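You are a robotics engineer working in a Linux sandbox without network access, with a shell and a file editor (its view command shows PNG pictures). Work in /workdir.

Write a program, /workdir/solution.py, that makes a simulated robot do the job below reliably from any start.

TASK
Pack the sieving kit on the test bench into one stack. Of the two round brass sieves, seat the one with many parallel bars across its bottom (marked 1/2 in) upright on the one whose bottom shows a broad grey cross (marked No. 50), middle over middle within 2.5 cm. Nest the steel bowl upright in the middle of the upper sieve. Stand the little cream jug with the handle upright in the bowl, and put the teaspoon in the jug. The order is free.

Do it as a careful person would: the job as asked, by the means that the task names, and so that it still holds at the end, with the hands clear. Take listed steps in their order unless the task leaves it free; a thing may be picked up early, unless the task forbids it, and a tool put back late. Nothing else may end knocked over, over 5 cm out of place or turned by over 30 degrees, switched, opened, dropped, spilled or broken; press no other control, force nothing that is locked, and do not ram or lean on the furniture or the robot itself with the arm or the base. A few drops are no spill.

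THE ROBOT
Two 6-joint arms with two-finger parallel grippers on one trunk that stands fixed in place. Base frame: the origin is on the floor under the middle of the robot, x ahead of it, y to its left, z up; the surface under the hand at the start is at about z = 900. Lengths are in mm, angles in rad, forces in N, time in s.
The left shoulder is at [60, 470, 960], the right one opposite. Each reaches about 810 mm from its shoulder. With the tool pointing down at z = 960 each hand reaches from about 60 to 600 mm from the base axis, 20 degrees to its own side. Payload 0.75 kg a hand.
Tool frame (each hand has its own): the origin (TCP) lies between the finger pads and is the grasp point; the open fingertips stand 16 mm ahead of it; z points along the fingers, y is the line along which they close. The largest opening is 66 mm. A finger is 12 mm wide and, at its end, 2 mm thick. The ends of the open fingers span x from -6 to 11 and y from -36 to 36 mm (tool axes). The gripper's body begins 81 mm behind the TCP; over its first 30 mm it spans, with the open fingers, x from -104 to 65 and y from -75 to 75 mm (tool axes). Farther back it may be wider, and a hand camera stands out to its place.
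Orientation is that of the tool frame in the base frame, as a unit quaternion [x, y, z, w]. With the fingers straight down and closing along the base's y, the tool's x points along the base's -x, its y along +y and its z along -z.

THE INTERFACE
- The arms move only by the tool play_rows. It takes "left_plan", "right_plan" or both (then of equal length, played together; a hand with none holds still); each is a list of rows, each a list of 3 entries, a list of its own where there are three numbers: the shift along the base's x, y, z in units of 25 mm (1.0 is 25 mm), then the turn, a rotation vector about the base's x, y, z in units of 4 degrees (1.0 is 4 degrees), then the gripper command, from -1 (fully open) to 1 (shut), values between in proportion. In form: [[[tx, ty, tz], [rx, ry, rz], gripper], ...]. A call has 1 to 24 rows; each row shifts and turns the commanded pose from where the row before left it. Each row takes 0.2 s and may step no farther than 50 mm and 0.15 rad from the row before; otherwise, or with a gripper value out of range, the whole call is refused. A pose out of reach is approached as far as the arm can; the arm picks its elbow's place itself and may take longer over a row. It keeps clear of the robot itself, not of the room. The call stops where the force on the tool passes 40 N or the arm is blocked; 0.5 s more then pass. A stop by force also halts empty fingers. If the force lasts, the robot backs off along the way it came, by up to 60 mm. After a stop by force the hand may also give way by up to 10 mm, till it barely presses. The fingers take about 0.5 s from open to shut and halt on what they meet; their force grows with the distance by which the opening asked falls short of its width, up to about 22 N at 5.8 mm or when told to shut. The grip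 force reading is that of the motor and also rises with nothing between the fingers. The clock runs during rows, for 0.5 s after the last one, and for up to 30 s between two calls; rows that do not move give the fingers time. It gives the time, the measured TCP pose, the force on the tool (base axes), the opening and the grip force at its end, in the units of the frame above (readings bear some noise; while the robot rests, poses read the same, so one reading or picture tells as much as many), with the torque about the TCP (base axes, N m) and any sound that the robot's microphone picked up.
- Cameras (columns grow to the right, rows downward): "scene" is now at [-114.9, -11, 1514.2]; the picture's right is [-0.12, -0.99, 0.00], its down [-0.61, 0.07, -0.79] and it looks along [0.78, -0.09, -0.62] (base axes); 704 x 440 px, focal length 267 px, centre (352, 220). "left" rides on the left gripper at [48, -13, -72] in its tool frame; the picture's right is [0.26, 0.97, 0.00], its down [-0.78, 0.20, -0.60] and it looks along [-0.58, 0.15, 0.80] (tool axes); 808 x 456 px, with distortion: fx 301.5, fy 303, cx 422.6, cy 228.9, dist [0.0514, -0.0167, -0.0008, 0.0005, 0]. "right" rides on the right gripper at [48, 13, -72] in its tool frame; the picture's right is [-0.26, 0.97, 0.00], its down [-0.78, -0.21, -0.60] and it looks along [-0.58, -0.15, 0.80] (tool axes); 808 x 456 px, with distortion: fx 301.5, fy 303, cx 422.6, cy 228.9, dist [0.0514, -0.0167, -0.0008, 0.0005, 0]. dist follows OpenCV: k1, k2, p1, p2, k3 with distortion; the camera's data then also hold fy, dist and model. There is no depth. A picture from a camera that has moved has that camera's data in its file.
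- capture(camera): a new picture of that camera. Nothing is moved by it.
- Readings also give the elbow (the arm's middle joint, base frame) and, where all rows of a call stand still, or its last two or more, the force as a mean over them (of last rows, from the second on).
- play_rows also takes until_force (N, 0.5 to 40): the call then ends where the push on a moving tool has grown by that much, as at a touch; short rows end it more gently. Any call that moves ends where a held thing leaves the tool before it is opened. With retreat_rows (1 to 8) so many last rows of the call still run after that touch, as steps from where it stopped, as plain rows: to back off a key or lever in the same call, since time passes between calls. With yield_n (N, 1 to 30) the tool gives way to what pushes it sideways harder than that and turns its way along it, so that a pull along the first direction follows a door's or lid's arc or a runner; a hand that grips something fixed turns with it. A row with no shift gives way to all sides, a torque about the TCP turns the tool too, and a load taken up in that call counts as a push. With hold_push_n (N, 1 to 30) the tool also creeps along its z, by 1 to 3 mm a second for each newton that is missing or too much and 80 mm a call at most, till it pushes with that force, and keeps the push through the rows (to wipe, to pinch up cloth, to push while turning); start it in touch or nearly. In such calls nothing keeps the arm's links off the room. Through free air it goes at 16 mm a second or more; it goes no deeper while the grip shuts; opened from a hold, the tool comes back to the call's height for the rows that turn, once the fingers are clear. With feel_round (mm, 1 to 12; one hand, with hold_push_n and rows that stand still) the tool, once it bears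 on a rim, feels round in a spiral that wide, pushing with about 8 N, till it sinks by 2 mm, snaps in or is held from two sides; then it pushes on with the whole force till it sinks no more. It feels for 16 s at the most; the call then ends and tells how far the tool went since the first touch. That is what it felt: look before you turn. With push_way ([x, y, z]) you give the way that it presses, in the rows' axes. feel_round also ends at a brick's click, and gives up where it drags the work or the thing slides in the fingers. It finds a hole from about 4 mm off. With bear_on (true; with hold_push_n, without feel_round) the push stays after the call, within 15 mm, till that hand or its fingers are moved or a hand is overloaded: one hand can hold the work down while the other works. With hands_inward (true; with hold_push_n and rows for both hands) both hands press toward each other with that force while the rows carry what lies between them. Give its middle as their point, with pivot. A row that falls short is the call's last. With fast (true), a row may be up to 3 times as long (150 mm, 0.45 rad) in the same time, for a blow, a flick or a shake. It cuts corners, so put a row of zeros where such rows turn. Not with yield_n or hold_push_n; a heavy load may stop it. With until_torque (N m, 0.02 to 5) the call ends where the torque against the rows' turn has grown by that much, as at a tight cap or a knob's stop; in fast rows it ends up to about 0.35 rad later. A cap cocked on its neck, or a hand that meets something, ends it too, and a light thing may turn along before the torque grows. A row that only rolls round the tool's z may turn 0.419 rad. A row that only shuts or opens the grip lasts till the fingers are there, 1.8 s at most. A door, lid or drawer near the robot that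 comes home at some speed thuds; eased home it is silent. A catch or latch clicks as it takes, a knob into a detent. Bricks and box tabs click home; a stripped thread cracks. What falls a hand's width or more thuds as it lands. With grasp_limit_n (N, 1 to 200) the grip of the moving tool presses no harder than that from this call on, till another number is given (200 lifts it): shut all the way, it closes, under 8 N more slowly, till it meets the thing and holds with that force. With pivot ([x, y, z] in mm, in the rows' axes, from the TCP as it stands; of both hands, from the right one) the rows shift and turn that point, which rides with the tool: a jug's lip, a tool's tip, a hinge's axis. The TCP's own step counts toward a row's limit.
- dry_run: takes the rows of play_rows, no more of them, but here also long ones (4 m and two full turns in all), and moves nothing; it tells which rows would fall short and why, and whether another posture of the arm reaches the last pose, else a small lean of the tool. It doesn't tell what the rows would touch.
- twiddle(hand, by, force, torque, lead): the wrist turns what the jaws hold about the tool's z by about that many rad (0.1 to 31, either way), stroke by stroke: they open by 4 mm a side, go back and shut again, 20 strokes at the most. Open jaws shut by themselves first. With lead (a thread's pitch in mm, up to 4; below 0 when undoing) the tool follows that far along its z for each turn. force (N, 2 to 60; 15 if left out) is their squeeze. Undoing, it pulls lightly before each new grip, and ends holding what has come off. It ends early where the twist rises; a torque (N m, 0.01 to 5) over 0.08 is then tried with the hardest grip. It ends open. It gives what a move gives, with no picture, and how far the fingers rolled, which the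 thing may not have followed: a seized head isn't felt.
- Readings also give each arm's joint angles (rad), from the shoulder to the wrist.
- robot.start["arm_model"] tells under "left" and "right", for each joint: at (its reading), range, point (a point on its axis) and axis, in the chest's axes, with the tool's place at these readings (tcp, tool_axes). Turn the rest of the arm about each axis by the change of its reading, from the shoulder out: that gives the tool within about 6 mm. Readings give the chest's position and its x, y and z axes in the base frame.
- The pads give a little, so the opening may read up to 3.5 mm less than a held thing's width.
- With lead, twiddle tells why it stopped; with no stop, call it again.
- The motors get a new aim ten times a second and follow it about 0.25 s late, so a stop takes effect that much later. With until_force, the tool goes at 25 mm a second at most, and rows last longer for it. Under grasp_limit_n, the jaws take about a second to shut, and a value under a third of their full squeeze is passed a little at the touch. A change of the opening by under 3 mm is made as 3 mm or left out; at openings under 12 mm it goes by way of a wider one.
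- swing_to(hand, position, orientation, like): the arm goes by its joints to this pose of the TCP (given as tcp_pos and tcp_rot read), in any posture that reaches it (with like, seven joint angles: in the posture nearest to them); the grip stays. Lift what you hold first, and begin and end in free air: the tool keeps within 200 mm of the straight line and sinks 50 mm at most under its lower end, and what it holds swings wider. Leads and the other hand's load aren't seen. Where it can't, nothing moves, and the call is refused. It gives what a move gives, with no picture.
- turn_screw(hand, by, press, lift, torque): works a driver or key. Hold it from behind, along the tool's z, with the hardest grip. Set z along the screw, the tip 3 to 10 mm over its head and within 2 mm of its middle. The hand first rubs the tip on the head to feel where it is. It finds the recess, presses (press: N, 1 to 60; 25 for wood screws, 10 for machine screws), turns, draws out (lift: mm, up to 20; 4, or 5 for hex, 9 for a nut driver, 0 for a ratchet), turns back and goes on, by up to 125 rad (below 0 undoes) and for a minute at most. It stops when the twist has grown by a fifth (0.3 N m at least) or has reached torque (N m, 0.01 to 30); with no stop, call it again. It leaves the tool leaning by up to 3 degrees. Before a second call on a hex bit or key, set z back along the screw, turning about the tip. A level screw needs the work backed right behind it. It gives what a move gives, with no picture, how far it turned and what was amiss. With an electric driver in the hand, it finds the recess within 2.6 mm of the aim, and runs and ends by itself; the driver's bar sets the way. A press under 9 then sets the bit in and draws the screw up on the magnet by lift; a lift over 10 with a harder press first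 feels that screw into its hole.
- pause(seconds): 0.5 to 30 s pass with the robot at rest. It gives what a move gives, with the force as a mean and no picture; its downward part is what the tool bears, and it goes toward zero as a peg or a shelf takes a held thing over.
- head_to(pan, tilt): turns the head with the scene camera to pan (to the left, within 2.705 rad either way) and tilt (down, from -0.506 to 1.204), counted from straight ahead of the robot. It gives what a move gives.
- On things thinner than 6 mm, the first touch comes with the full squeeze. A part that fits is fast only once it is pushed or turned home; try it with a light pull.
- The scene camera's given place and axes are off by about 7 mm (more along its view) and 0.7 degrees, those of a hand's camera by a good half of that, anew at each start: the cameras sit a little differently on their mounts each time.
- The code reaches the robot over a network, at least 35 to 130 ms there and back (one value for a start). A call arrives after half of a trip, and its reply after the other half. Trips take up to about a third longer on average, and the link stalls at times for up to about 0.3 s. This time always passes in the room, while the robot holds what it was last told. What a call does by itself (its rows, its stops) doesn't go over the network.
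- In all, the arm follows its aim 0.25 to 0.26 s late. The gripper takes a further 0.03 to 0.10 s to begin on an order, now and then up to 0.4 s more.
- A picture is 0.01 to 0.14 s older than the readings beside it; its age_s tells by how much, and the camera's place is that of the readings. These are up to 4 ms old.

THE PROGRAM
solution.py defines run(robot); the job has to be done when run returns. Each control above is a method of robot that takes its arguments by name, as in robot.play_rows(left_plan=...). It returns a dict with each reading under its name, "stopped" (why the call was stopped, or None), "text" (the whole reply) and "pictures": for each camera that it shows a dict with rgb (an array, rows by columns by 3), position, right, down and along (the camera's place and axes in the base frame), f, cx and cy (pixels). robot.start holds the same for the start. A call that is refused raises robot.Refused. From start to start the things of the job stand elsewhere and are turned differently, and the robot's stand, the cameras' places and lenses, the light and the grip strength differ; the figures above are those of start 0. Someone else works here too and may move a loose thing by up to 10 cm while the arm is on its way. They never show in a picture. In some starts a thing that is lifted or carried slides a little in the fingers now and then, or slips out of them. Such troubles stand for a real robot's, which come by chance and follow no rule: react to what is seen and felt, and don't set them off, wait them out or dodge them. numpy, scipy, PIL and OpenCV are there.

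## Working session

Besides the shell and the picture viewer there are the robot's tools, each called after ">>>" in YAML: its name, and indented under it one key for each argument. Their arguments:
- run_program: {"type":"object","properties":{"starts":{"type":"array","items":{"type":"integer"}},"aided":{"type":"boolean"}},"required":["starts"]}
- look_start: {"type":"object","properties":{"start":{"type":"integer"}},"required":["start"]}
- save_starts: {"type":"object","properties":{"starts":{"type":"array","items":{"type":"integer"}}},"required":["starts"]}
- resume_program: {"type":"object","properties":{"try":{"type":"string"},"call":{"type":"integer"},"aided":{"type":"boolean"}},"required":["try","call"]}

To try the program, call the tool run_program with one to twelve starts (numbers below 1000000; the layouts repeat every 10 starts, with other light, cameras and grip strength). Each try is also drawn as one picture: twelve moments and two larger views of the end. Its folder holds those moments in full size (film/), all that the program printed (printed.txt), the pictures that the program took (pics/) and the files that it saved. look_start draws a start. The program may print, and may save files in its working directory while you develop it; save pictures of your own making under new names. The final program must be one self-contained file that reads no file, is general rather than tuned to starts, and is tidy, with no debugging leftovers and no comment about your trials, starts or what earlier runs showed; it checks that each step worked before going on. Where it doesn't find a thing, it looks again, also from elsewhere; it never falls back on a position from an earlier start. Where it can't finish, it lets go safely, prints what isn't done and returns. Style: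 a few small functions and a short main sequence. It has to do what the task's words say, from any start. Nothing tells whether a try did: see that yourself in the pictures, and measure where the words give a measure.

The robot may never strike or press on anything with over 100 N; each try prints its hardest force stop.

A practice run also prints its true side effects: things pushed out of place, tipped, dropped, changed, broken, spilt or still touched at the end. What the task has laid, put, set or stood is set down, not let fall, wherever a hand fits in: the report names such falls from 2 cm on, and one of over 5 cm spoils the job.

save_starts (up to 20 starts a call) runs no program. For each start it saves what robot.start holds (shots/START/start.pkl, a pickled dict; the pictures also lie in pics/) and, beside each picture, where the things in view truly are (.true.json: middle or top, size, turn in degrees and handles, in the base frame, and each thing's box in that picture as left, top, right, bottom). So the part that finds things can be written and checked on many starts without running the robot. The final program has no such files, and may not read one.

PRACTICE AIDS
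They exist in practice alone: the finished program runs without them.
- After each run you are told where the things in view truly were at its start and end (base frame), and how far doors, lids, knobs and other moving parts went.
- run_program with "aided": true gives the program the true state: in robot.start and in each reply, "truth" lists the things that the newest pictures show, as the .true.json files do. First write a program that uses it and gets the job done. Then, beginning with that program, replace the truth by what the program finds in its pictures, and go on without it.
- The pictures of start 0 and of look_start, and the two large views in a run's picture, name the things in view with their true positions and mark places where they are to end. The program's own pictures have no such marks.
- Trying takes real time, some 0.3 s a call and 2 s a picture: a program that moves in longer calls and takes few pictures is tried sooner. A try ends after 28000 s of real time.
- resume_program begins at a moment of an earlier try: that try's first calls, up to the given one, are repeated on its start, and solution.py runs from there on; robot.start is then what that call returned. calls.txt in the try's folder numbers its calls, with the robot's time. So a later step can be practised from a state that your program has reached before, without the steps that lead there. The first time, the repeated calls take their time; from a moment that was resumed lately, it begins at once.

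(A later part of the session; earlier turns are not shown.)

>>> run_program:
  starts: [2]
  aided: true

```text
start 2: the program ran to its end; ended at 29 s after 32 calls; force stops 0; side effects: none; picture: runs/003_start2/film.png
truly, at the start (base frame, mm): test sieve middle [480.0, 210.0, 926.0], turned 0.0 degrees; test sieve middle [442.0, -18.0, 926.0], turned -85.0 degrees; weighing bowl middle [438.0, -396.0, 930.0], turned 172.0 degrees; creamer jug middle [394.0, -242.0, 937.0], turned 98.0 degrees; teaspoon middle [460.0, -165.0, 907.0], turned 0.0 degrees; pan of damp stone middle [460.0, 440.0, 952.0], turned -87.0 degrees; pan of damp stone middle [460.0, 440.0, 917.0], turned -90.0 degrees; tin of asphalt binder middle [460.0, 610.0, 927.0], turned 0.0 degrees; asphalt core middle [460.0, 720.0, 931.0], turned 0.0 degrees; sample oven door middle [545.0, 773.0, 1137.0], turned to 0.0 degrees (shut 0.0, open 110.0); sample cup middle [610.0, 440.0, 955.0], turned 0.0 degrees; sample oven power switch middle [556.0, 665.0, 957.0], turned to -12.0 degrees (shut -12.0, open 12.0); bench balance tare key middle [599.0, -455.0, 938.0], slid to -0.0 (shut 0.0, open 3.0)
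truly, at the end (base frame, mm): test sieve middle [480.0, 210.0, 926.0], turned 0.0 degrees; test sieve middle [442.0, -18.0, 926.0], turned -85.0 degrees; weighing bowl middle [438.0, -396.0, 930.0], turned 172.0 degrees; creamer jug middle [394.0, -242.0, 937.0], turned 98.0 degrees; teaspoon middle [460.0, -165.0, 907.0], turned 0.0 degrees; hot plate dial middle [634.0, 185.0, 939.0], turned to 0.0 degrees (shut 0.0, open 140.0); gauge plunger middle [705.0, -100.0, 1093.0], slid to -0.0 (shut 0.0, open 75.0); bench balance tare key middle [599.0, -455.0, 938.0], slid to -0.0 (shut 0.0, open 3.0); core height gauge middle [730.0, -100.0, 1040.0], turned -90.0 degrees; bags drawer middle [540.0, -200.0, 696.0], slid to 0.0 (shut 0.0, open 368.0); pan of damp stone middle [460.0, 440.0, 952.0], turned -87.0 degrees; pan of damp stone middle [460.0, 440.0, 917.0], turned -90.0 degrees
truly, parts that move: sample oven door turns from 0 (shut) to 110 (open) degrees: 0 at the start, 0 to 0 on the way, 0 at the end; sample oven power switch turns from -12 (shut) to 12 (open) degrees: -12 at the start, -12 to -12 on the way, -12 at the end; bench balance tare key slides from 0 (shut) to 3 (open) mm: -0 at the start, -0 to -0 on the way, -0 at the end; gauge plunger slides from 0 (shut) to 75 (open) mm: -0 at the start, -0 to -0 on the way, -0 at the end; bags drawer slides from 0 (shut) to 368 (open) mm: 0 at the start, 0 to 0 on the way, 0 at the end; hot plate dial turns from 0 (shut) to 140 (open) degrees: 0 at the start, 0 to 0 on the way, 0 at the end
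6.1, 470.0, 1253.9]
right_tcp_pos: [298.1, -294.1, 1191.7]
right_tcp_rot: [0.0, 1.0, -0.003, -0.002]
right_contact_force: [-1.5, -1.5, -2.4]
right_ft_torque: [0.13, -0.1, -0.02]
right_finger_gap: 66.0
right_grasp_force: 0.0
right_joint angles: [0.637, -0.115, 0.0, 1.25, -0.002, 2.012, 0.635]
right_elbow: [80.1, -455.1, 1264.9]
left joints allow a turn about the tool's z of: [2.967, -2.967]
chest position: [-0.1, -0.1, 960.0]
chest axes: [[1.0, 0.0, 0.0], [0.0, 1.0, 0.0], [0.0, 0.0, 1.0]]
head pan, tilt: [-0.099, 0.801]
right cmd [ 250 -470 1160] err [1.9 0.3 1.1] [0.3 0.6 0. ] F [9.8, 0.9, 10.6] gap 66.0 None [] 4.2 2.0
taken dict_keys(['stopped', 'text', 'taken', 'truth', 'pictures'])
right cmd [ 334. -242. 1100.] err [-4.6 -5.3  0.2] [-0.1  0.3 -0.1] F [-10.3, -9.4, -7.5] gap 66.0 None [] 6.7 2.2
right cmd [ 354. -242. 1020.] err [-3.6 -0.8  5.3] [ 0.5 -0.5  0. ] F [0.6, 1.8, 6.4] gap 66.0 None [] 8.0 1.2
right cmd [ 354. -242. 1020.] err [-2.8 -1.8  2.8] [ 0.2 -0.5  0. ] F [2.1, 2.6, 6.9] gap 0.0 None [] 9.3 1.1
right cmd [ 354. -242. 1020.] err [-2.9 -1.9  2.5] [ 0.2 -0.5  0. ] F [3.2, 1.4, 6.0] gap 0.0 None [] 10.2 1.1
right cmd [ 354. -242. 1020.] err [-2.9 -2.1  2.3] [ 0.3 -0.5  0. ] F [-2.4, -0.7, 2.2] gap 32.9 None [] 11.3 1.2
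right cmd [ 354. -242. 1020.] err [-2.8 -2.3  2.2] [ 0.3 -0.3  0. ] F [-2.2, 0.0, 3.2] gap 32.9 None [] 12.1 0.9
right cmd [ 420. -165. 1020.] err [-3.5 -5.5 -2.4] [-0.1 -0.2 -0.1] F [-14.3, -12.7, -6.6] gap 66.0 None [] 13.6 2.0
right cmd [ 430. -165.  960.] err [-4.1 -1.3  2. ] [ 0.2 -0.6  0. ] F [1.9, 3.0, 5.0] gap 66.0 None [] 14.9 1.3
right cmd [ 430. -165. 1050.] err [-3.4 -2.4 -6.9] [-0.5  0.1 -0.1] F [-13.6, -10.3, -9.2] gap 66.0 None [] 16.2 1.2
right cmd [ 368. -396. 1050.] err [ 0.1  0.  -4.9] [-0.1  0.9  0. ] F [15.1, 4.0, 5.4] gap 66.0 None [] 18.5 2.1
right cmd [ 250 -470 1160] err [ 1.2 -1.3 -4.7] [0.3 0.9 0. ] F [1.3, 1.1, -8.4] gap 66.0 None [] 20.4 1.5
left cmd [ 380.  210. 1100.] err [-3.8  2.3 -2.5] [ 0.3  0.1 -0.2] F [-12.5, 11.2, -11.0] gap 66.0 None [] 23.0 2.7
left cmd [ 380.  210. 1000.] err [-2.1 -0.3 -1.8] [ 0.5  0.3 -0.3] F [6.7, -4.9, 5.1] gap 66.0 None [] 24.5 1.6
left cmd [ 380.  210. 1000.] err [-1.8 -0.2 -3. ] [ 0.3  0.2 -0.2] F [7.0, -4.3, 5.4] gap 0.0 None [] 25.8 1.1
left cmd [ 380.  210. 1000.] err [-1.9 -0.1 -3.1] [ 0.3  0.2 -0.2] F [7.0, -4.6, 5.5] gap 0.0 None [] 26.6 1.0
left cmd [ 342.   12. 1020.] err [-0.4  2.  -4.7] [ 0.6 -0.2 -0.3] F [-12.8, 21.7, -9.0] gap 66.0 None [] 28.7 2.2
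```

```bash
cd /workdir; ls -la runs/003_start2 runs/003_start2/pics | head -80; cut -c1-600 runs/003_start2/printed.txt | head -50; cat runs/003_start2/calls.txt | cut -c1-200 | head -10
```

```text
runs/003_start2:
total 15184
drwxr-xr-x 4 agent agent     4096 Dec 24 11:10 .
drwxr-xr-x 4 agent agent     4096 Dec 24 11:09 ..
-rw-r--r-- 1 agent agent      594 Jan  1  1970 calls.txt
drwxr-xr-x 2 agent agent     4096 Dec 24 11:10 film
-rw-r--r-- 1 agent agent  1373010 Jan  1  1970 film.png
-rw-r--r-- 1 agent agent 14138111 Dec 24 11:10 log.pkl
drwxr-xr-x 2 agent agent     4096 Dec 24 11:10 pics
-rw-r--r-- 1 agent agent     5847 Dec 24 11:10 printed.txt
-rw-r--r-- 1 agent agent     2971 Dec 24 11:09 solution.py

runs/003_start2/pics:
total 7520
drwxr-xr-x 2 agent agent   4096 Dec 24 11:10 .
drwxr-xr-x 4 agent agent   4096 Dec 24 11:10 ..
-rw-r--r-- 1 agent agent    274 Jan  1  1970 000_left.json
-rw-r--r-- 1 agent agent 510006 Jan  1  1970 000_left.png
-rw-r--r-- 1 agent agent    278 Jan  1  1970 000_right.json
-rw-r--r-- 1 agent agent 474872 Jan  1  1970 000_right.png
-rw-r--r-- 1 agent agent    197 Jan  1  1970 000_scene.json
-rw-r--r-- 1 agent agent 476352 Jan  1  1970 000_scene.png
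-rw-r--r-- 1 agent agent    196 Jan  1  1970 004_scene.json
-rw-r--r-- 1 agent agent 479050 Jan  1  1970 004_scene.png
-rw-r--r-- 1 agent agent    276 Jan  1  1970 006_right.json
-rw-r--r-- 1 agent agent 470126 Jan  1  1970 006_right.png
-rw-r--r-- 1 agent agent    277 Jan  1  1970 008_right.json
-rw-r--r-- 1 agent agent 456230 Jan  1  1970 008_right.png
-rw-r--r-- 1 agent agent    276 Jan  1  1970 012_right.json
-rw-r--r-- 1 agent agent 437938 Jan  1  1970 012_right.png
-rw-r--r-- 1 agent agent    276 Jan  1  1970 015_right.json
-rw-r--r-- 1 agent agent 446266 Jan  1  1970 015_right.png
-rw-r--r-- 1 agent agent    277 Jan  1  1970 017_right.json
-rw-r--r-- 1 agent agent 440921 Jan  1  1970 017_right.png
-rw-r--r-- 1 agent agent    277 Jan  1  1970 020_right.json
-rw-r--r-- 1 agent agent 416513 Jan  1  1970 020_right.png
-rw-r--r-- 1 agent agent    277 Jan  1  1970 023_right.json
-rw-r--r-- 1 agent agent 462240 Jan  1  1970 023_right.png
-rw-r--r-- 1 agent agent    275 Jan  1  1970 027_left.json
-rw-r--r-- 1 agent agent 527908 Jan  1  1970 027_left.png
-rw-r--r-- 1 agent agent    273 Jan  1  1970 029_left.json
-rw-r--r-- 1 agent agent 500116 Jan  1  1970 029_left.png
-rw-r--r-- 1 agent agent    275 Jan  1  1970 033_left.json
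-rw-r--r-- 1 agent agent 503714 Jan  1  1970 033_left.png
-rw-r--r-- 1 agent agent    274 Jan  1  1970 035_left.json
-rw-r--r-- 1 agent agent 528036 Jan  1  1970 035_left.png
-rw-r--r-- 1 agent agent    196 Jan  1  1970 036_scene.json
-rw-r--r-- 1 agent agent 475991 Jan  1  1970 036_scene.png
/workdir/runs/003_start2 ['.link', 'solution.py', 'printed.txt', 'pics'] ['Refused', 'start']
[{'name': 'test sieve', 'centre': [480.0, 210.0, 926.0], 'size': [200.0, 200.0, 52.0], 'yaw': 0.0, 'tilt': 0, 'foot_top_z': [900.0, 952.0]}, {'name': 'test sieve', 'centre': [442.0, -18.0, 926.0], 'size': [200.0, 200.0, 52.0], 'yaw': -85.0, 'tilt': 0, 'foot_top_z': [900.0, 952.0]}, {'name': 'weighing bowl', 'centre': [438.0, -396.0, 930.0], 'size': [156.0, 152.0, 61.0], 'yaw': 172.0, 'tilt': 0, 'foot_top_z': [900.0, 961.0]}, {'name': 'creamer jug', 'centre': [394.0, -242.0, 937.0], 'size': [90.0, 63.0, 75.0], 'yaw': 98.0, 'tilt': 0, 'foot_top_z': [900.0, 975.0]}, {'name': 'teaspoon', 'centre':
time: 1.2
left_tcp_pos: [300.8, 469.9, 1187.9]
left_tcp_rot: [-0.002, 1.0, 0.001, -0.004]
left_contact_force: [-2.4, 0.0, -2.9]
left_ft_torque: [0.09, -0.27, 0.08]
left_finger_gap: 66.0
left_grasp_force: 0.1
left_joint angles: [0.002, -0.297, 0.0, 1.443, -0.002, 2.004, 0.003]
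left_elbow: [29.1, 470.1, 1263.8]
right_tcp_pos: [298.1, -294.1, 1191.6]
right_tcp_rot: [0.0, 1.0, -0.003, -0.002]
right_contact_force: [-2.5, -1.1, -3.0]
right_ft_torque: [0.15, -0.1, -0.01]
right_finger_gap: 66.0
right_grasp_force: 0.1
right_joint angles: [0.637, -0.115, 0.0, 1.25, -0.002, 2.012, 0.635]
right_elbow: [80.1, -455.1, 1264.9]
chest position: [-0.1, -0.1, 960.0]
chest axes: [[1.0, 0.0, 0.0], [0.0, 1.0, 0.0], [0.0, 0.0, 1.0]]
head pan, tilt: [-0.099, 0.801]
[]
left cmd [ 250  470 1160] err [2.6 0.4 0.6] [0.1 0.5 0.2] F [8.6, -0.3, 8.9] gap 66.0 None [] 2.2 1.0
time: 2.2
left_tcp_pos: [252.6, 470.4, 1160.6]
left_tcp_rot: [-0.002, 1.0, 0.001, -0.004]
left_contact_force: [8.6, -0.3, 8.9]
left_ft_torque: [0.09, 0.33, 0.02]
left_finger_gap: 66.0
left_grasp_force: 0.0
left_joint angles: [-0.002, -0.482, 0.0, 1.688, -0.002, 1.944, 0.0]
left_elbow: [-26.1, 470.0, 1253.9]
right_tcp_pos: [298.1, -294.1, 1191.7]
right_tcp_rot: [0.0, 1.0, -0.003, -0.002]
right_contact_force: [-1.5, -1.5, -2.4]
right_ft_torque: [0.13, -0.1, -0.02]
right_finger_gap: 66.0
right_grasp_force: 0.0
right_joint angles: [0.637, -0.115, 0.0, 1.25, -0.002, 2.012, 0.635]
right_elbow: [80.1, -455.1, 1264.9]
left joints allow a turn about the tool's z of: [2.967, -2.967]
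chest position: [-0.1, -0.1, 960.0]
chest axes: [[1.0, 0.0, 0.0], [0.0, 1.0, 0.0], [0.0, 0.0, 1.0]]
head pan, tilt: [-0.099, 0.801]
right cmd [ 250 -470 1160] err [1.9 0.3 1.1] [0.3 0.6 0. ] F [9.8, 0.9, 10.6] gap 66.0 None [] 4.2 2.0
taken dict_keys(['stopped', 'text', 'taken', 'truth', 'pictures'])
right cmd [ 334. -242. 1100.] err [-4.6 -5.3  0.2] [-0.1  0.3 -0.1] F [-10.3, -9.4, -7.5] gap 66.0 None [] 6.7 2.2
right cmd [ 354. -242. 1020.] err [-3.6 -0.8  5.3] [ 0.5 -0.5  0. ] F [0.6, 1.8, 6.4] gap 66.0 None [] 8.0 1.2
right cmd [ 354. -242. 1020.] err [-2.8 -1.8  2.8] [ 0.2 -0.5  0. ] F [2.1, 2.6, 6.9] gap 0.0 None [] 9.3 1.1
1 1.2 s head_to
2 2.2 s play_rows
3 4.2 s play_rows
4 4.3 s capture
5 6.7 s play_rows
6 6.8 s capture
7 8.0 s play_rows
8 8.1 s capture
9 9.3 s play_rows
10 10.2 s play_rows
```

View /workdir/runs/003_start2/film.png

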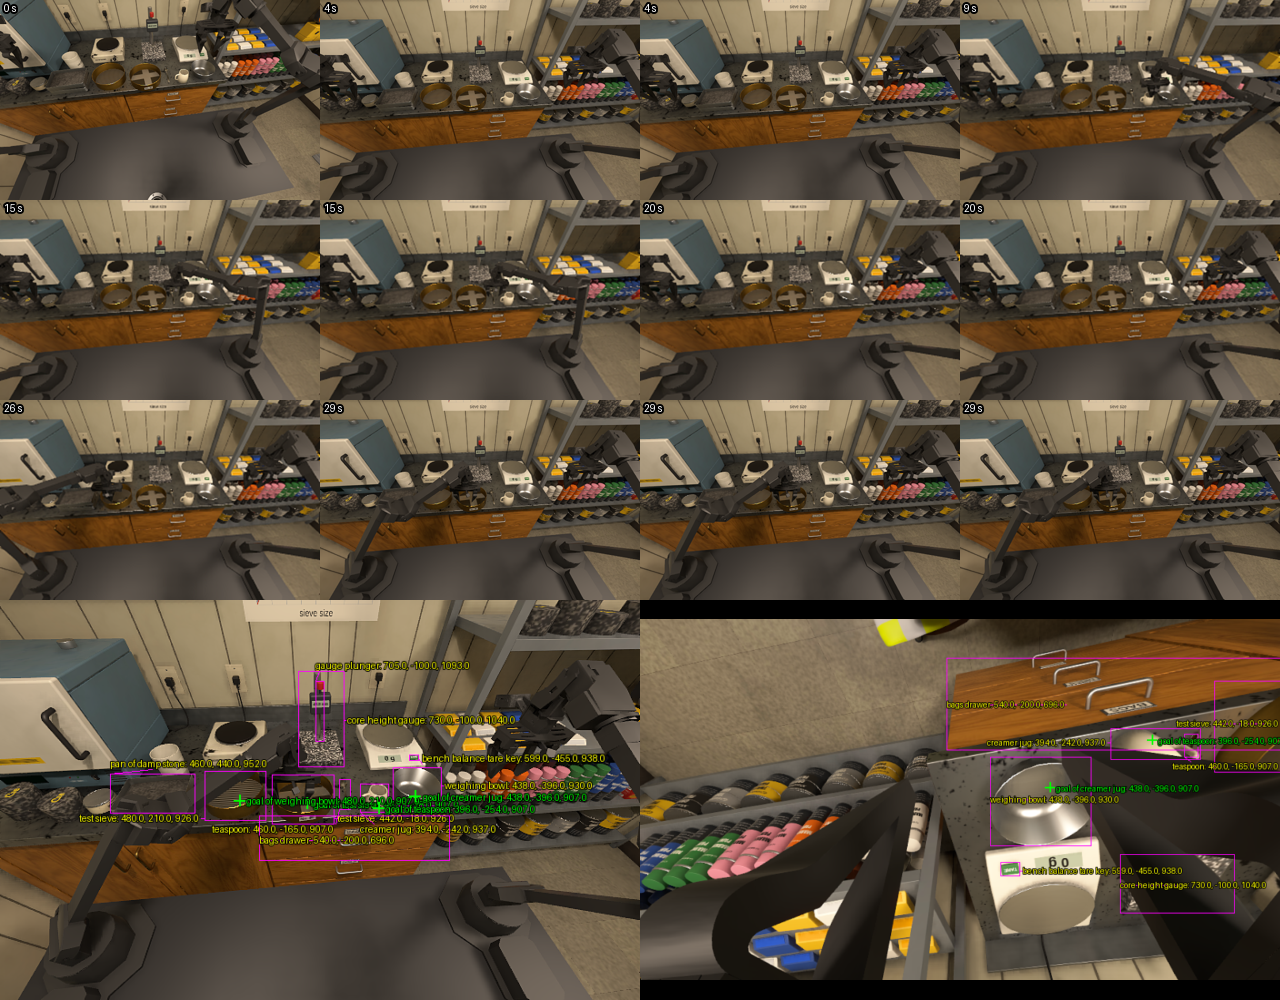

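```bash
cd /workdir; cat > dev/mont.py <<'EOF'
import sys
from PIL import Image, ImageDraw
def mont(files,out,cols=2,scale=1.0):
    ims=[Image.open(f).convert('RGB') for f in files]
    w=int(max(i.width for i in ims)*scale); h=int(max(i.height for i in ims)*scale)
    M=Image.new('RGB',(w*cols,h*((len(ims)+cols-1)//cols)))
    for k,(i,f) in enumerate(zip(ims,files)):
        if scale!=1: i=i.resize((int(i.width*scale),int(i.height*scale)),Image.LANCZOS)
        ImageDraw.Draw(i).text((3,3),'/'.join(f.split('/')[-3:]),fill=(0,255,0))
        M.paste(i,((k%cols)*w,(k//cols)*h))
    M.save(out)
if __name__=='__main__':
    mont(sys.argv[4:],sys.argv[1],int(sys.argv[2]),float(sys.argv[3]))
EOF
P=runs/003_start2/pics; python3 dev/mont.py /tmp/a.png 2 1 $P/006_right.png $P/008_right.png $P/012_right.png $P/015_right.png $P/017_right.png $P/020_right.png;  python3 dev/mont.py /tmp/b.png 2 1 $P/023_right.png $P/027_left.png $P/029_left.png $P/033_left.png $P/035_left.png $P/004_scene.png
```

```text
(no output)
```

View /tmp/a.png

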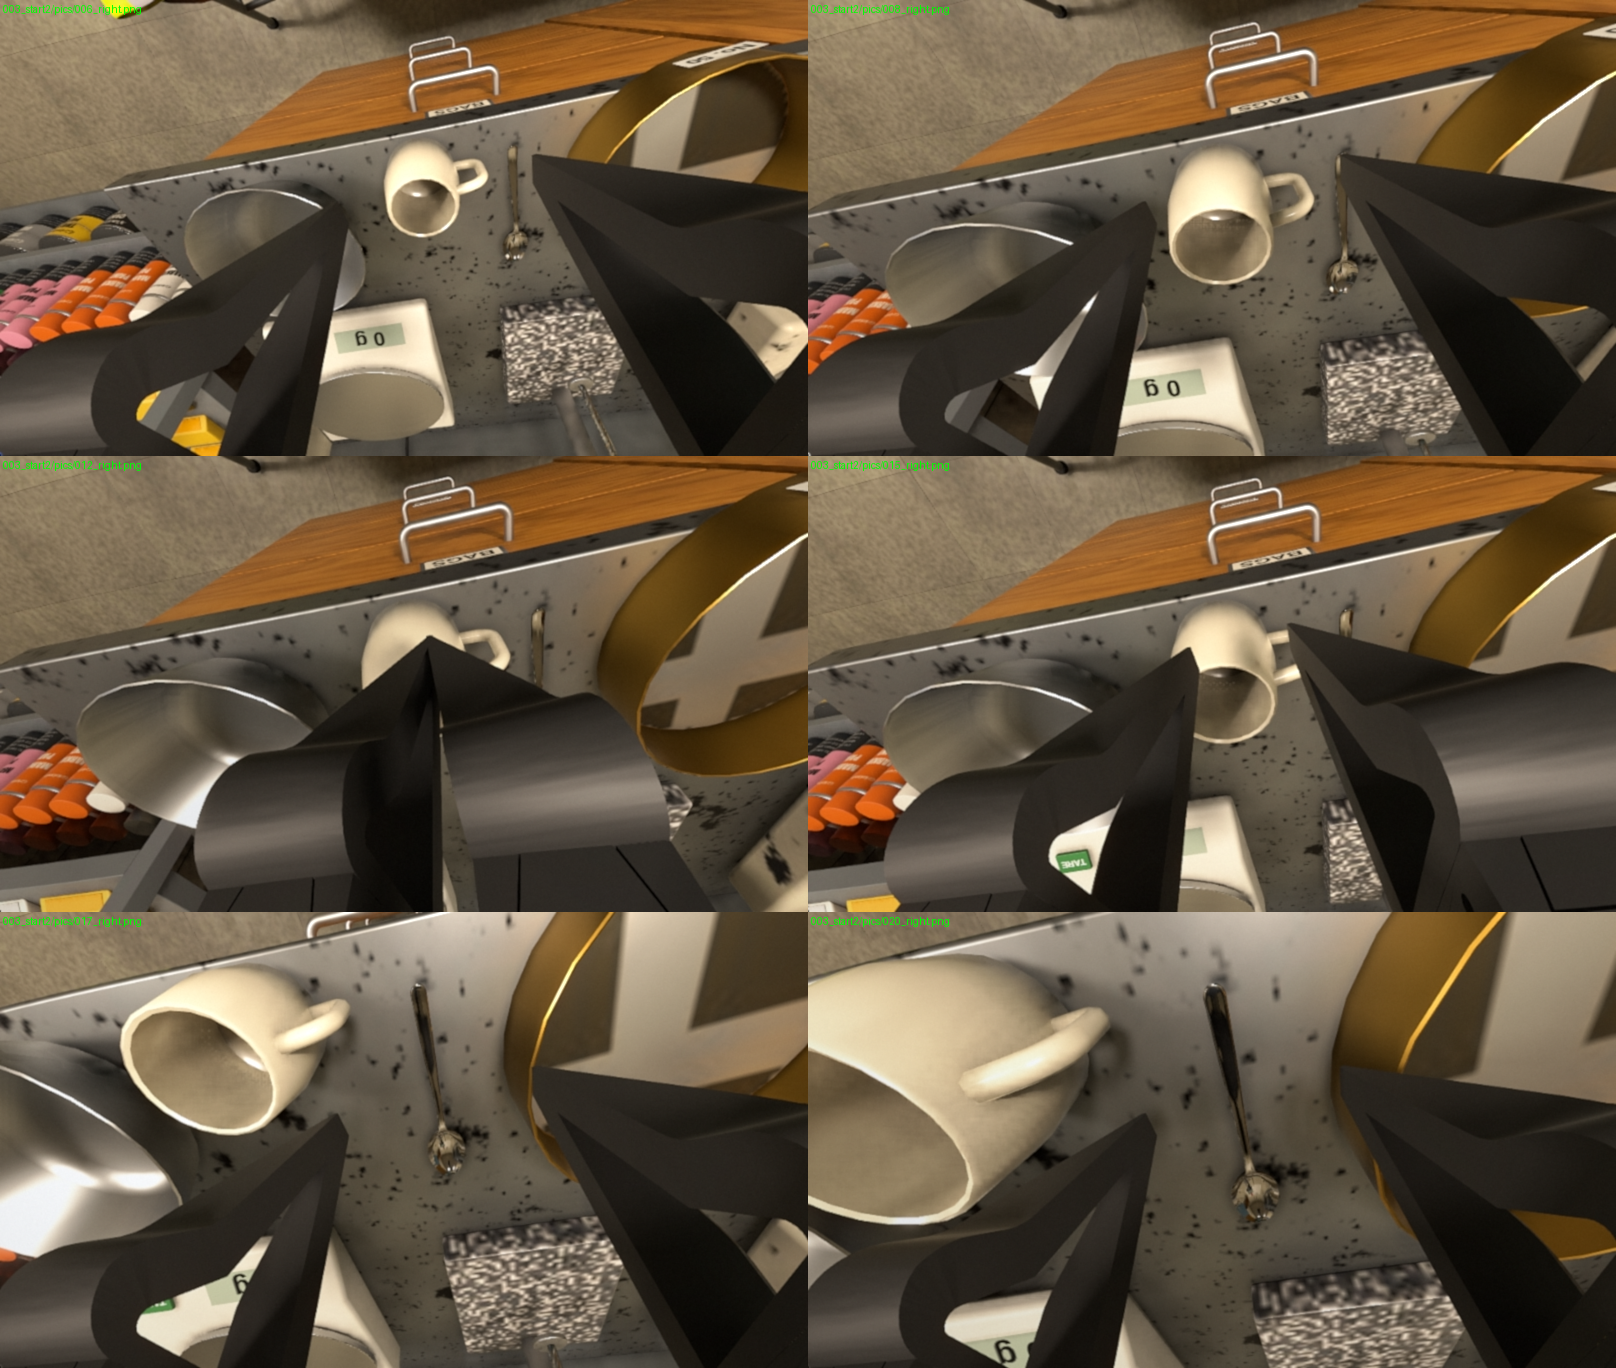

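View /tmp/b.png

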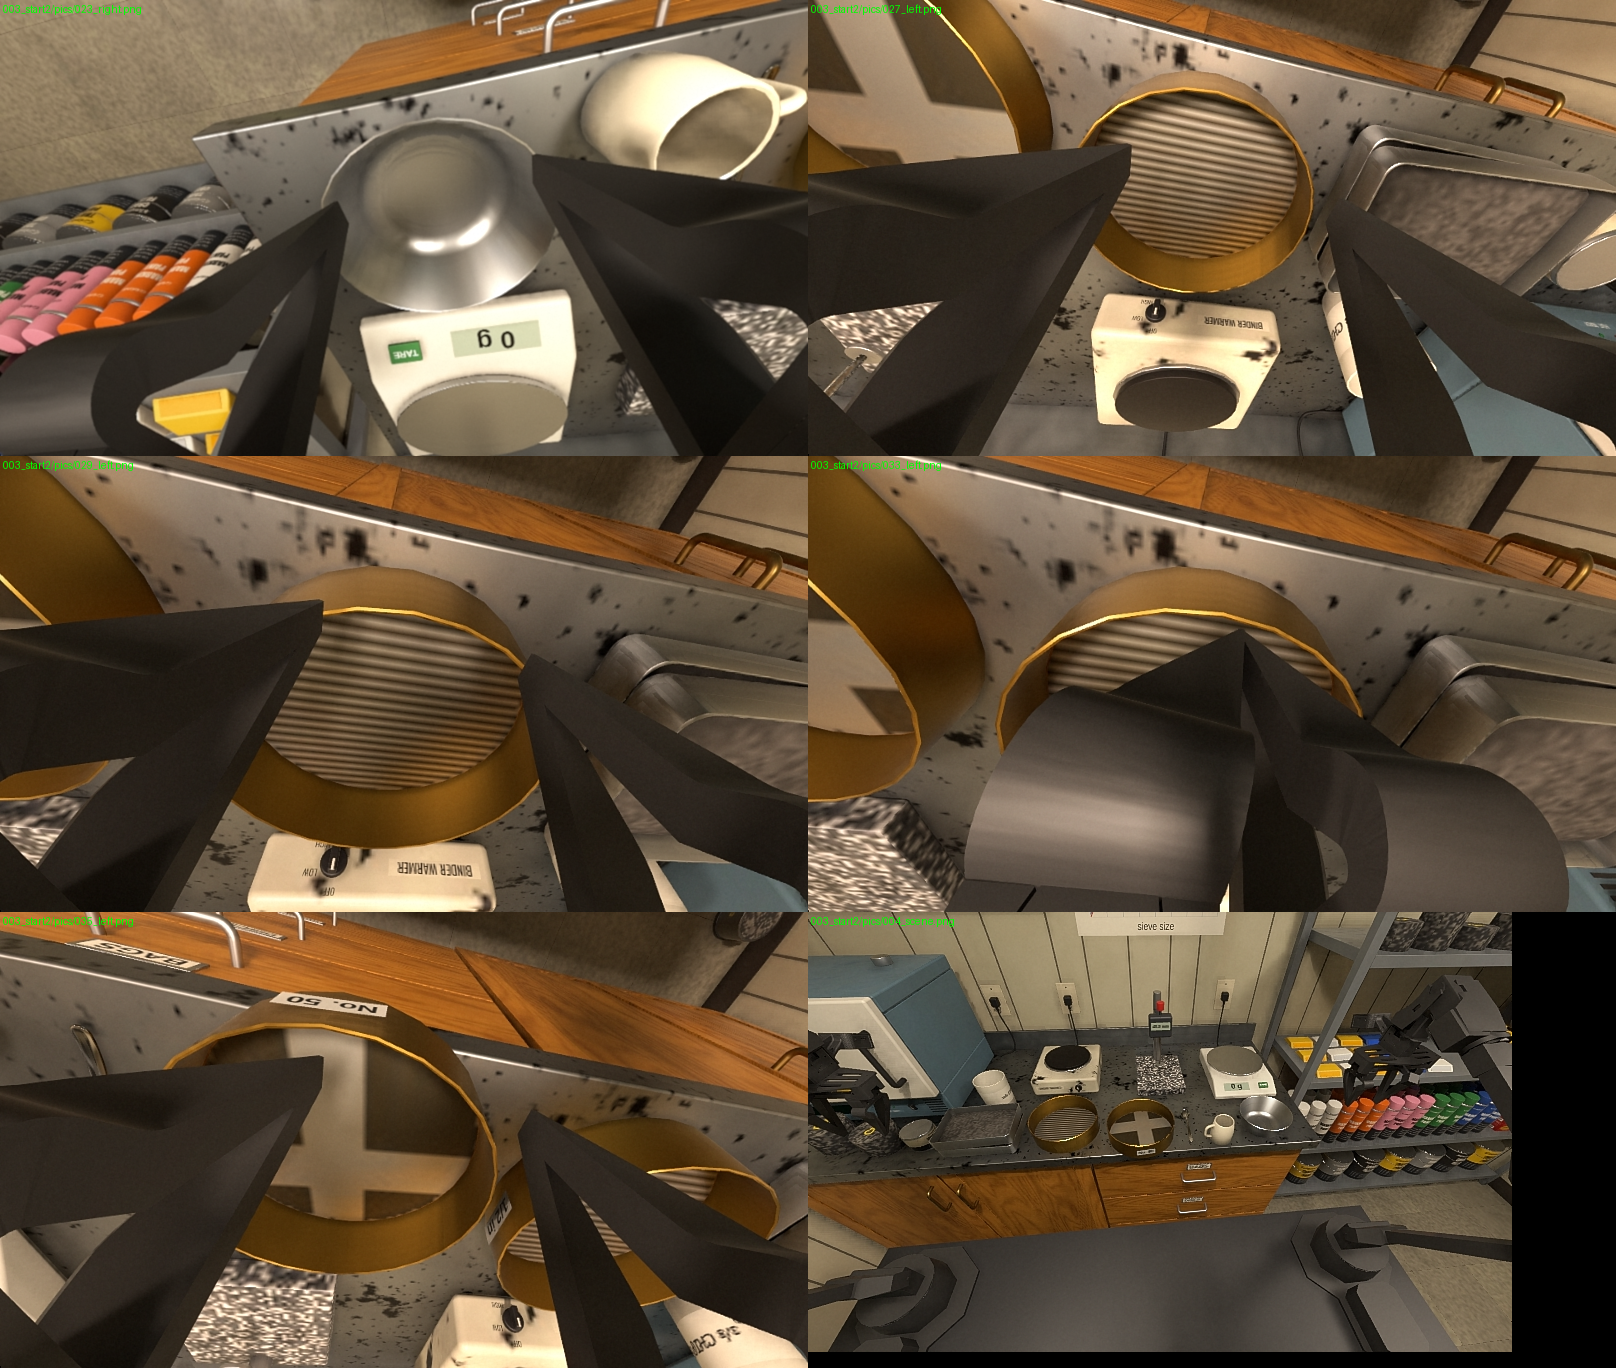

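```bash
cd /workdir; cat > dev/cam.py <<'EOF'
import numpy as np, cv2, json
from scipy.spatial.transform import Rotation as Rot
class Cam:
    def __init__(s,pic):
        s.rgb=pic['rgb']; s.p=np.array(pic['position'],float)
        s.R=Rot.from_matrix(np.array([pic['right'],pic['down'],pic['along']],float).T).as_matrix()
        s.K=np.array([[pic['f'],0,pic['cx']],[0,pic.get('fy',pic['f']),pic['cy']],[0,0,1.]])
        s.d=np.array(pic.get('dist',np.zeros(5)),float)
    def proj(s,P,dp=None,dw=None):
        R=s.R if dw is None else Rot.from_rotvec(dw).as_matrix()@s.R
        p=s.p if dp is None else s.p+dp
        Q=(np.asarray(P,float)-p)@R
        x=Q[...,0]/Q[...,2]; y=Q[...,1]/Q[...,2]; r2=x*x+y*y
        k1,k2,p1,p2,_=s.d; r2c=np.minimum(r2,3)
        g=1+k1*r2c+k2*r2c*r2c
        xd=x*g+2*p1*x*y+p2*(r2+2*x*x); yd=y*g+p1*(r2+2*y*y)+2*p2*x*y
        return np.stack([s.K[0,0]*xd+s.K[0,2],s.K[1,1]*yd+s.K[1,2]],-1)
    def ray(s,uv):
        uv=np.asarray(uv,float); n=cv2.undistortPoints(uv.reshape(-1,1,2),s.K,s.d).reshape(-1,2)
        d=np.c_[n,np.ones(len(n))]@s.R.T
        return (d/np.linalg.norm(d,axis=1,keepdims=True)).reshape(uv.shape[:-1]+(3,))
def load(png):
    pic=json.load(open(png[:-4]+'.json')); pic['rgb']=cv2.imread(png)[...,::-1].copy(); return pic
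def circle(c,r,n=90):
    a=np.linspace(0,2*np.pi,n,endpoint=False)
    return np.array(c,float)+r*np.c_[np.cos(a),np.sin(a),0*a]
def draw(img,uv,col,s=1):
    for u,v in uv:
        if np.isfinite(u) and abs(u)<5000 and abs(v)<5000: cv2.circle(img,(int(round((u+.5)*s-.5)),int(round((v+.5)*s-.5))),1,col,-1)
EOF
cat > /tmp/o.py <<'EOF'
import sys; sys.path.insert(0,'/workdir/dev')
from cam import *
P='/workdir/runs/003_start2/pics/'
out=[]
for n in ['006_right','017_right','023_right','027_left','035_left','004_scene']:
    c=Cam(load(P+n+'.png')); im=c.rgb.copy()
    for ce,r in [((480,210,952),100),((480,210,900),100),((442,-18,952),100),((442,-18,900),100),((438,-396,961),77),((396,-255,975),26),((396,-255,935),31.5)]:
        draw(im,c.proj(circle(ce,r)),(0,255,0))
    draw(im,c.proj(np.c_[np.linspace(390,530,20),np.full(20,-165),np.full(20,905)]),(255,0,0))
    cv2.imwrite(f'/tmp/o_{n}.png',im[...,::-1]); out.append(f'/tmp/o_{n}.png')
from mont import mont
mont(out,'/tmp/a.png')
EOF
python3 /tmp/o.py
```

```text
(no output)
```

View /tmp/a.png

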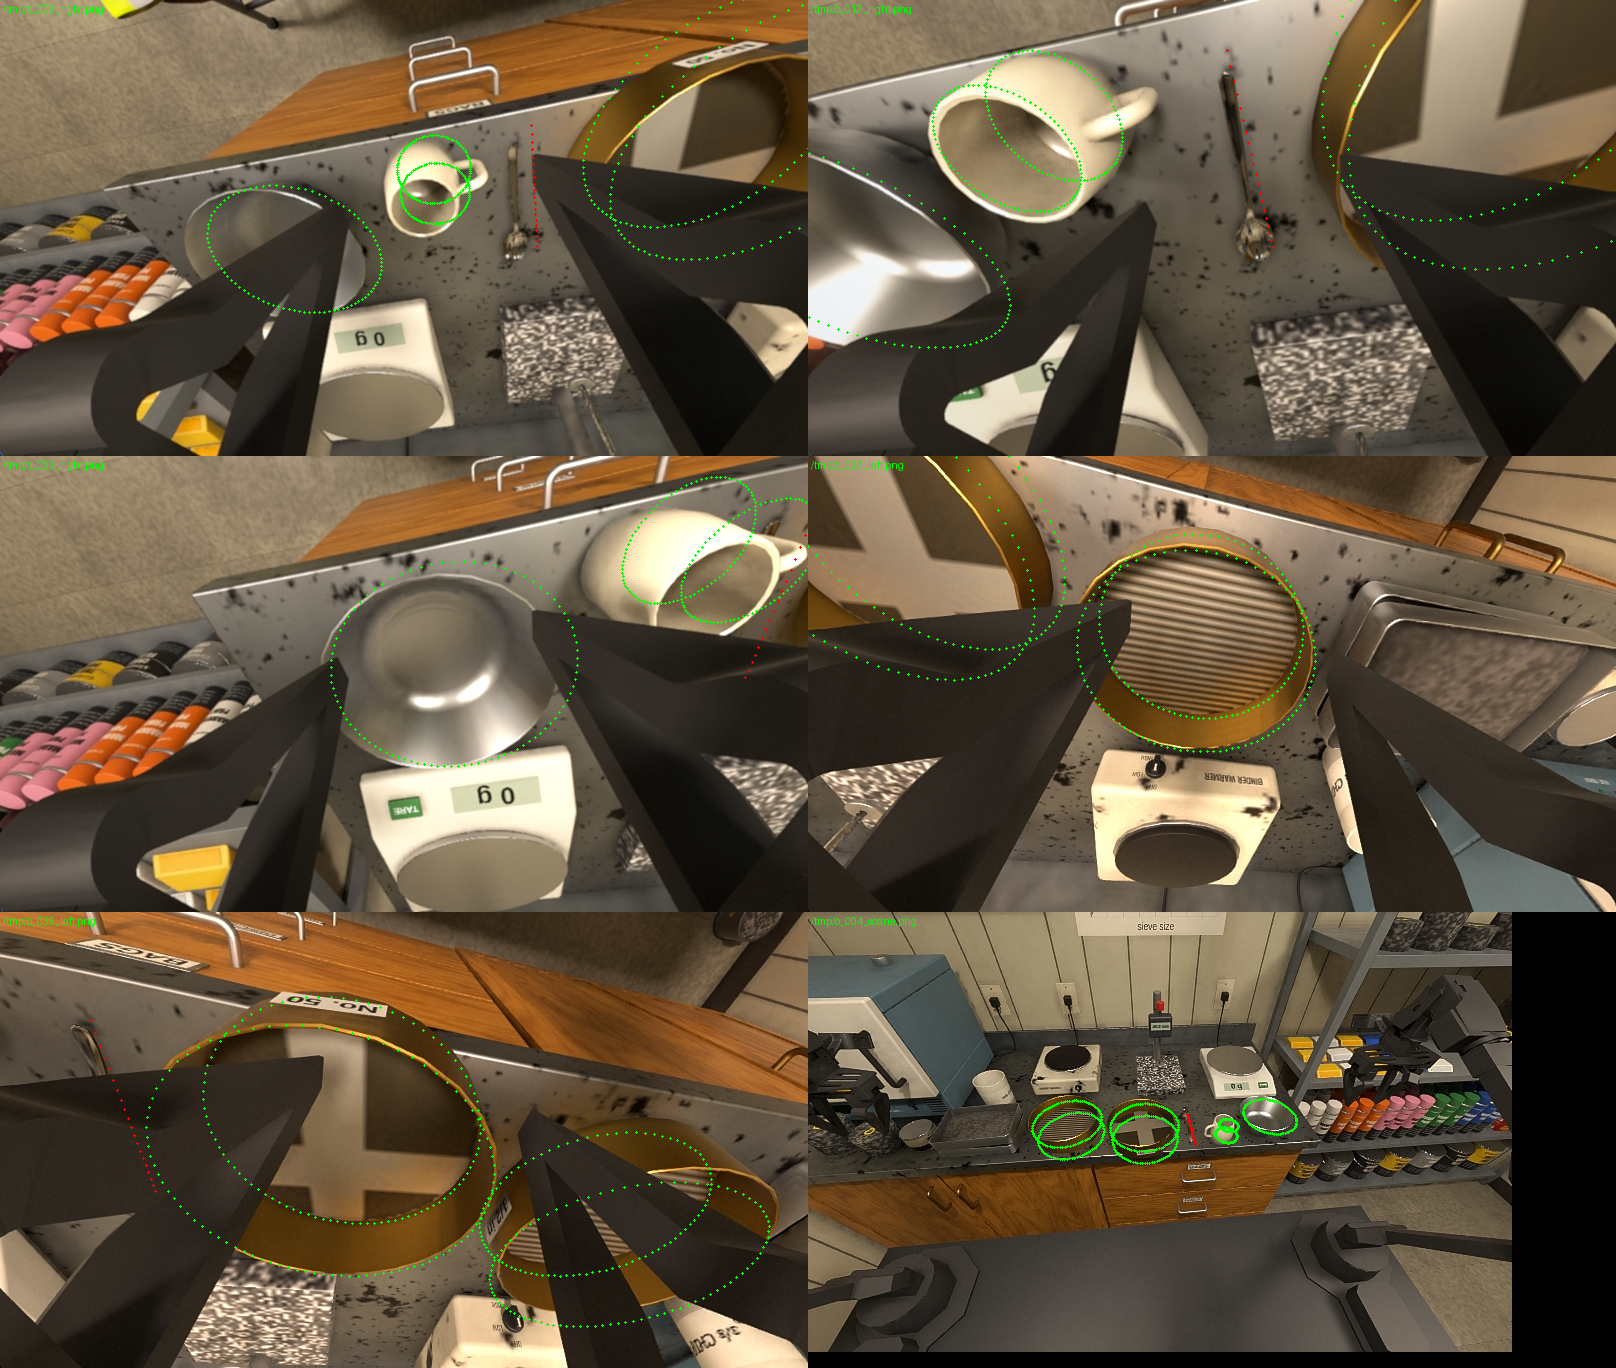

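```bash
cd /workdir; cat > dev/xlib.py <<'EOF'
import numpy as np, pickle, os, time
from scipy.spatial.transform import Rotation as Rot
DOWN=Rot.from_quat([0,1,0,0])
Rx=lambda a:Rot.from_euler('x',a,degrees=True)
Ry=lambda a:Rot.from_euler('y',a,degrees=True)
Rz=lambda a:Rot.from_euler('z',a,degrees=True)
def pose(r,h): return np.array(r[h+'_tcp_pos'],float), Rot.from_quat(r[h+'_tcp_rot'])
def G(gap): return 1-2*gap/66
def az(a): return np.array([np.cos(np.radians(a)),np.sin(np.radians(a)),0])
UP=np.array([0,0,1.])
class X:
    def __init__(s,robot):
        s.robot=robot; s.r=robot.start; s.log=[]; s.cmd={h:pose(s.r,h) for h in ('left','right')}
        s.g={h:(-1 if s.r[h+'_finger_gap']>60 else 1) for h in ('left','right')}
        s.truth=robot.start.get('truth')
    def note(s,tag,r):
        if 'left_tcp_pos' in r: s.r=r
        s.log.append((tag,{k:v for k,v in r.items() if k!='pictures'},s.r if False else {k:v for k,v in s.r.items() if k not in('pictures','text','truth')}))
        return r
    def move(s,h,p=None,R=None,g=None,step=30,hold=0,**kw):
        p0,R0=s.cmd[h]
        p=p0 if p is None else np.array(p,float); R=R0 if R is None else R
        g=s.g[h] if g is None else g; s.g[h]=g
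        d=p-p0; w=(R*R0.inv()).as_rotvec()
        n=int(min(24-hold,max(1,np.ceil(np.linalg.norm(d)/step),np.ceil(np.linalg.norm(w)/0.12))))
        rows=[[list(d/n/25),list(np.degrees(w)/n/4),g]]*n+[[[0,0,0],[0,0,0],g]]*hold
        r=s.note('move',s.robot.play_rows(**{h+'_plan':rows},**kw))
        s.cmd[h]=(p,R)
        pm,Rm=pose(r,h)
        print(h,'cmd',np.round(p),'err',np.round(pm-p,1),np.round(np.degrees((Rm*R.inv()).as_rotvec()),1),'F',r[h+'_contact_force'],'T',r[h+'_ft_torque'],'gap',r[h+'_finger_gap'],r[h+'_grasp_force'],r['stopped'],r['time'],[l for l in r['text'].split('\n') if not any(l.startswith(k) for k in('time','left','right','chest','head'))])
        if r['stopped']: s.cmd[h]=(pm,Rm)
        return r
    def by(s,h,d,**kw): return s.move(h,s.cmd[h][0]+np.array(d,float),**kw)
    def cap(s,c,show=None):
        r=s.note('cap '+c,s.robot.capture(camera=c))
        if 'truth' in r:
            s.truth=r['truth']
            if show: print('   ',c,[(t['centre'],t.get('yaw'),t.get('tilt'),t.get('foot_top_z')) for t in s.truth if show in t['name']])
        return r['pictures'][c]
    def get(s,name): return sorted([t for t in s.truth if name in t['name']],key=lambda t:-t['centre'][1])
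    def save(s): pickle.dump(s.log,open('log.pkl','wb'))
EOF
cat > solution.py <<'EOF'
import sys; sys.path.insert(0,'/workdir/dev')
from xlib import *
def run(robot):
    x=X(robot)
    robot.head_to(pan=-0.1,tilt=0.8)
    x.move('left',[250,470,1160],DOWN); x.move('right',[250,-470,1160],DOWN)
    x.cap('scene')
    a,b=[np.array(t['centre']) for t in x.get('sieve')]
    bw=np.array(x.get('bowl')[0]['centre'])
    A=135
    R=Rz(A-90)*DOWN
    p=a+99*az(A); p[2]=990
    x.move('left',p,R,g=G(45)); x.cap('left')
    x.by('left',[0,0,-62],step=12); x.cap('left')
    x.move('left',g=1,hold=3); x.cap('left'); x.cap('scene','sieve')
    x.by('left',[0,0,30],step=8); x.cap('scene','sieve')
    x.by('left',[0,0,60],step=10); x.cap('scene','sieve'); x.cap('left')
    x.by('left',(b-a)*[1,1,0],step=15); x.cap('scene','sieve'); x.cap('left')
    x.by('left',[0,0,-20],step=5); x.cap('scene','sieve')
    x.by('left',[0,0,-10],step=5); x.cap('scene','sieve')
    x.by('left',[0,0,-10],step=5); x.cap('scene','sieve')
    x.move('left',g=G(30),hold=3); x.cap('scene','sieve')
    x.by('left',[0,0,70],step=15)
    x.move('left',[250,470,1160],DOWN); x.cap('scene','sieve')
    # bowl
    A=-130
    R=Rz(A+90)*Rx(30)*DOWN
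    zt=R.apply([0,0,1]); print(zt)
    p=bw+75*az(A); p[2]=961; p=p+8*zt
    x.move('right',p-60*zt,R,g=G(45)); x.cap('right')
    x.move('right',p,step=10); x.cap('right')
    x.move('right',g=1,hold=3); x.cap('right'); x.cap('scene','bowl')
    x.by('right',[0,0,30],step=8); x.cap('scene','bowl')
    x.by('right',[0,0,100],step=15); x.cap('scene','bowl'); x.cap('right')
    x.by('right',(b-bw)*[1,1,0],step=20); x.cap('scene','bowl'); x.cap('right')
    x.by('right',[0,0,-50],step=8); x.cap('scene','bowl')
    x.by('right',[0,0,-15],step=5); x.cap('scene','bowl')
    x.by('right',[0,0,-10],step=5); x.cap('scene','bowl')
    x.move('right',g=G(30),hold=3); x.cap('scene','bowl')
    x.by('right',-60*zt,step=15)
    x.move('right',[250,-470,1160],DOWN); x.cap('scene','bowl')
    x.save()
EOF
```

```text
(no output)
```

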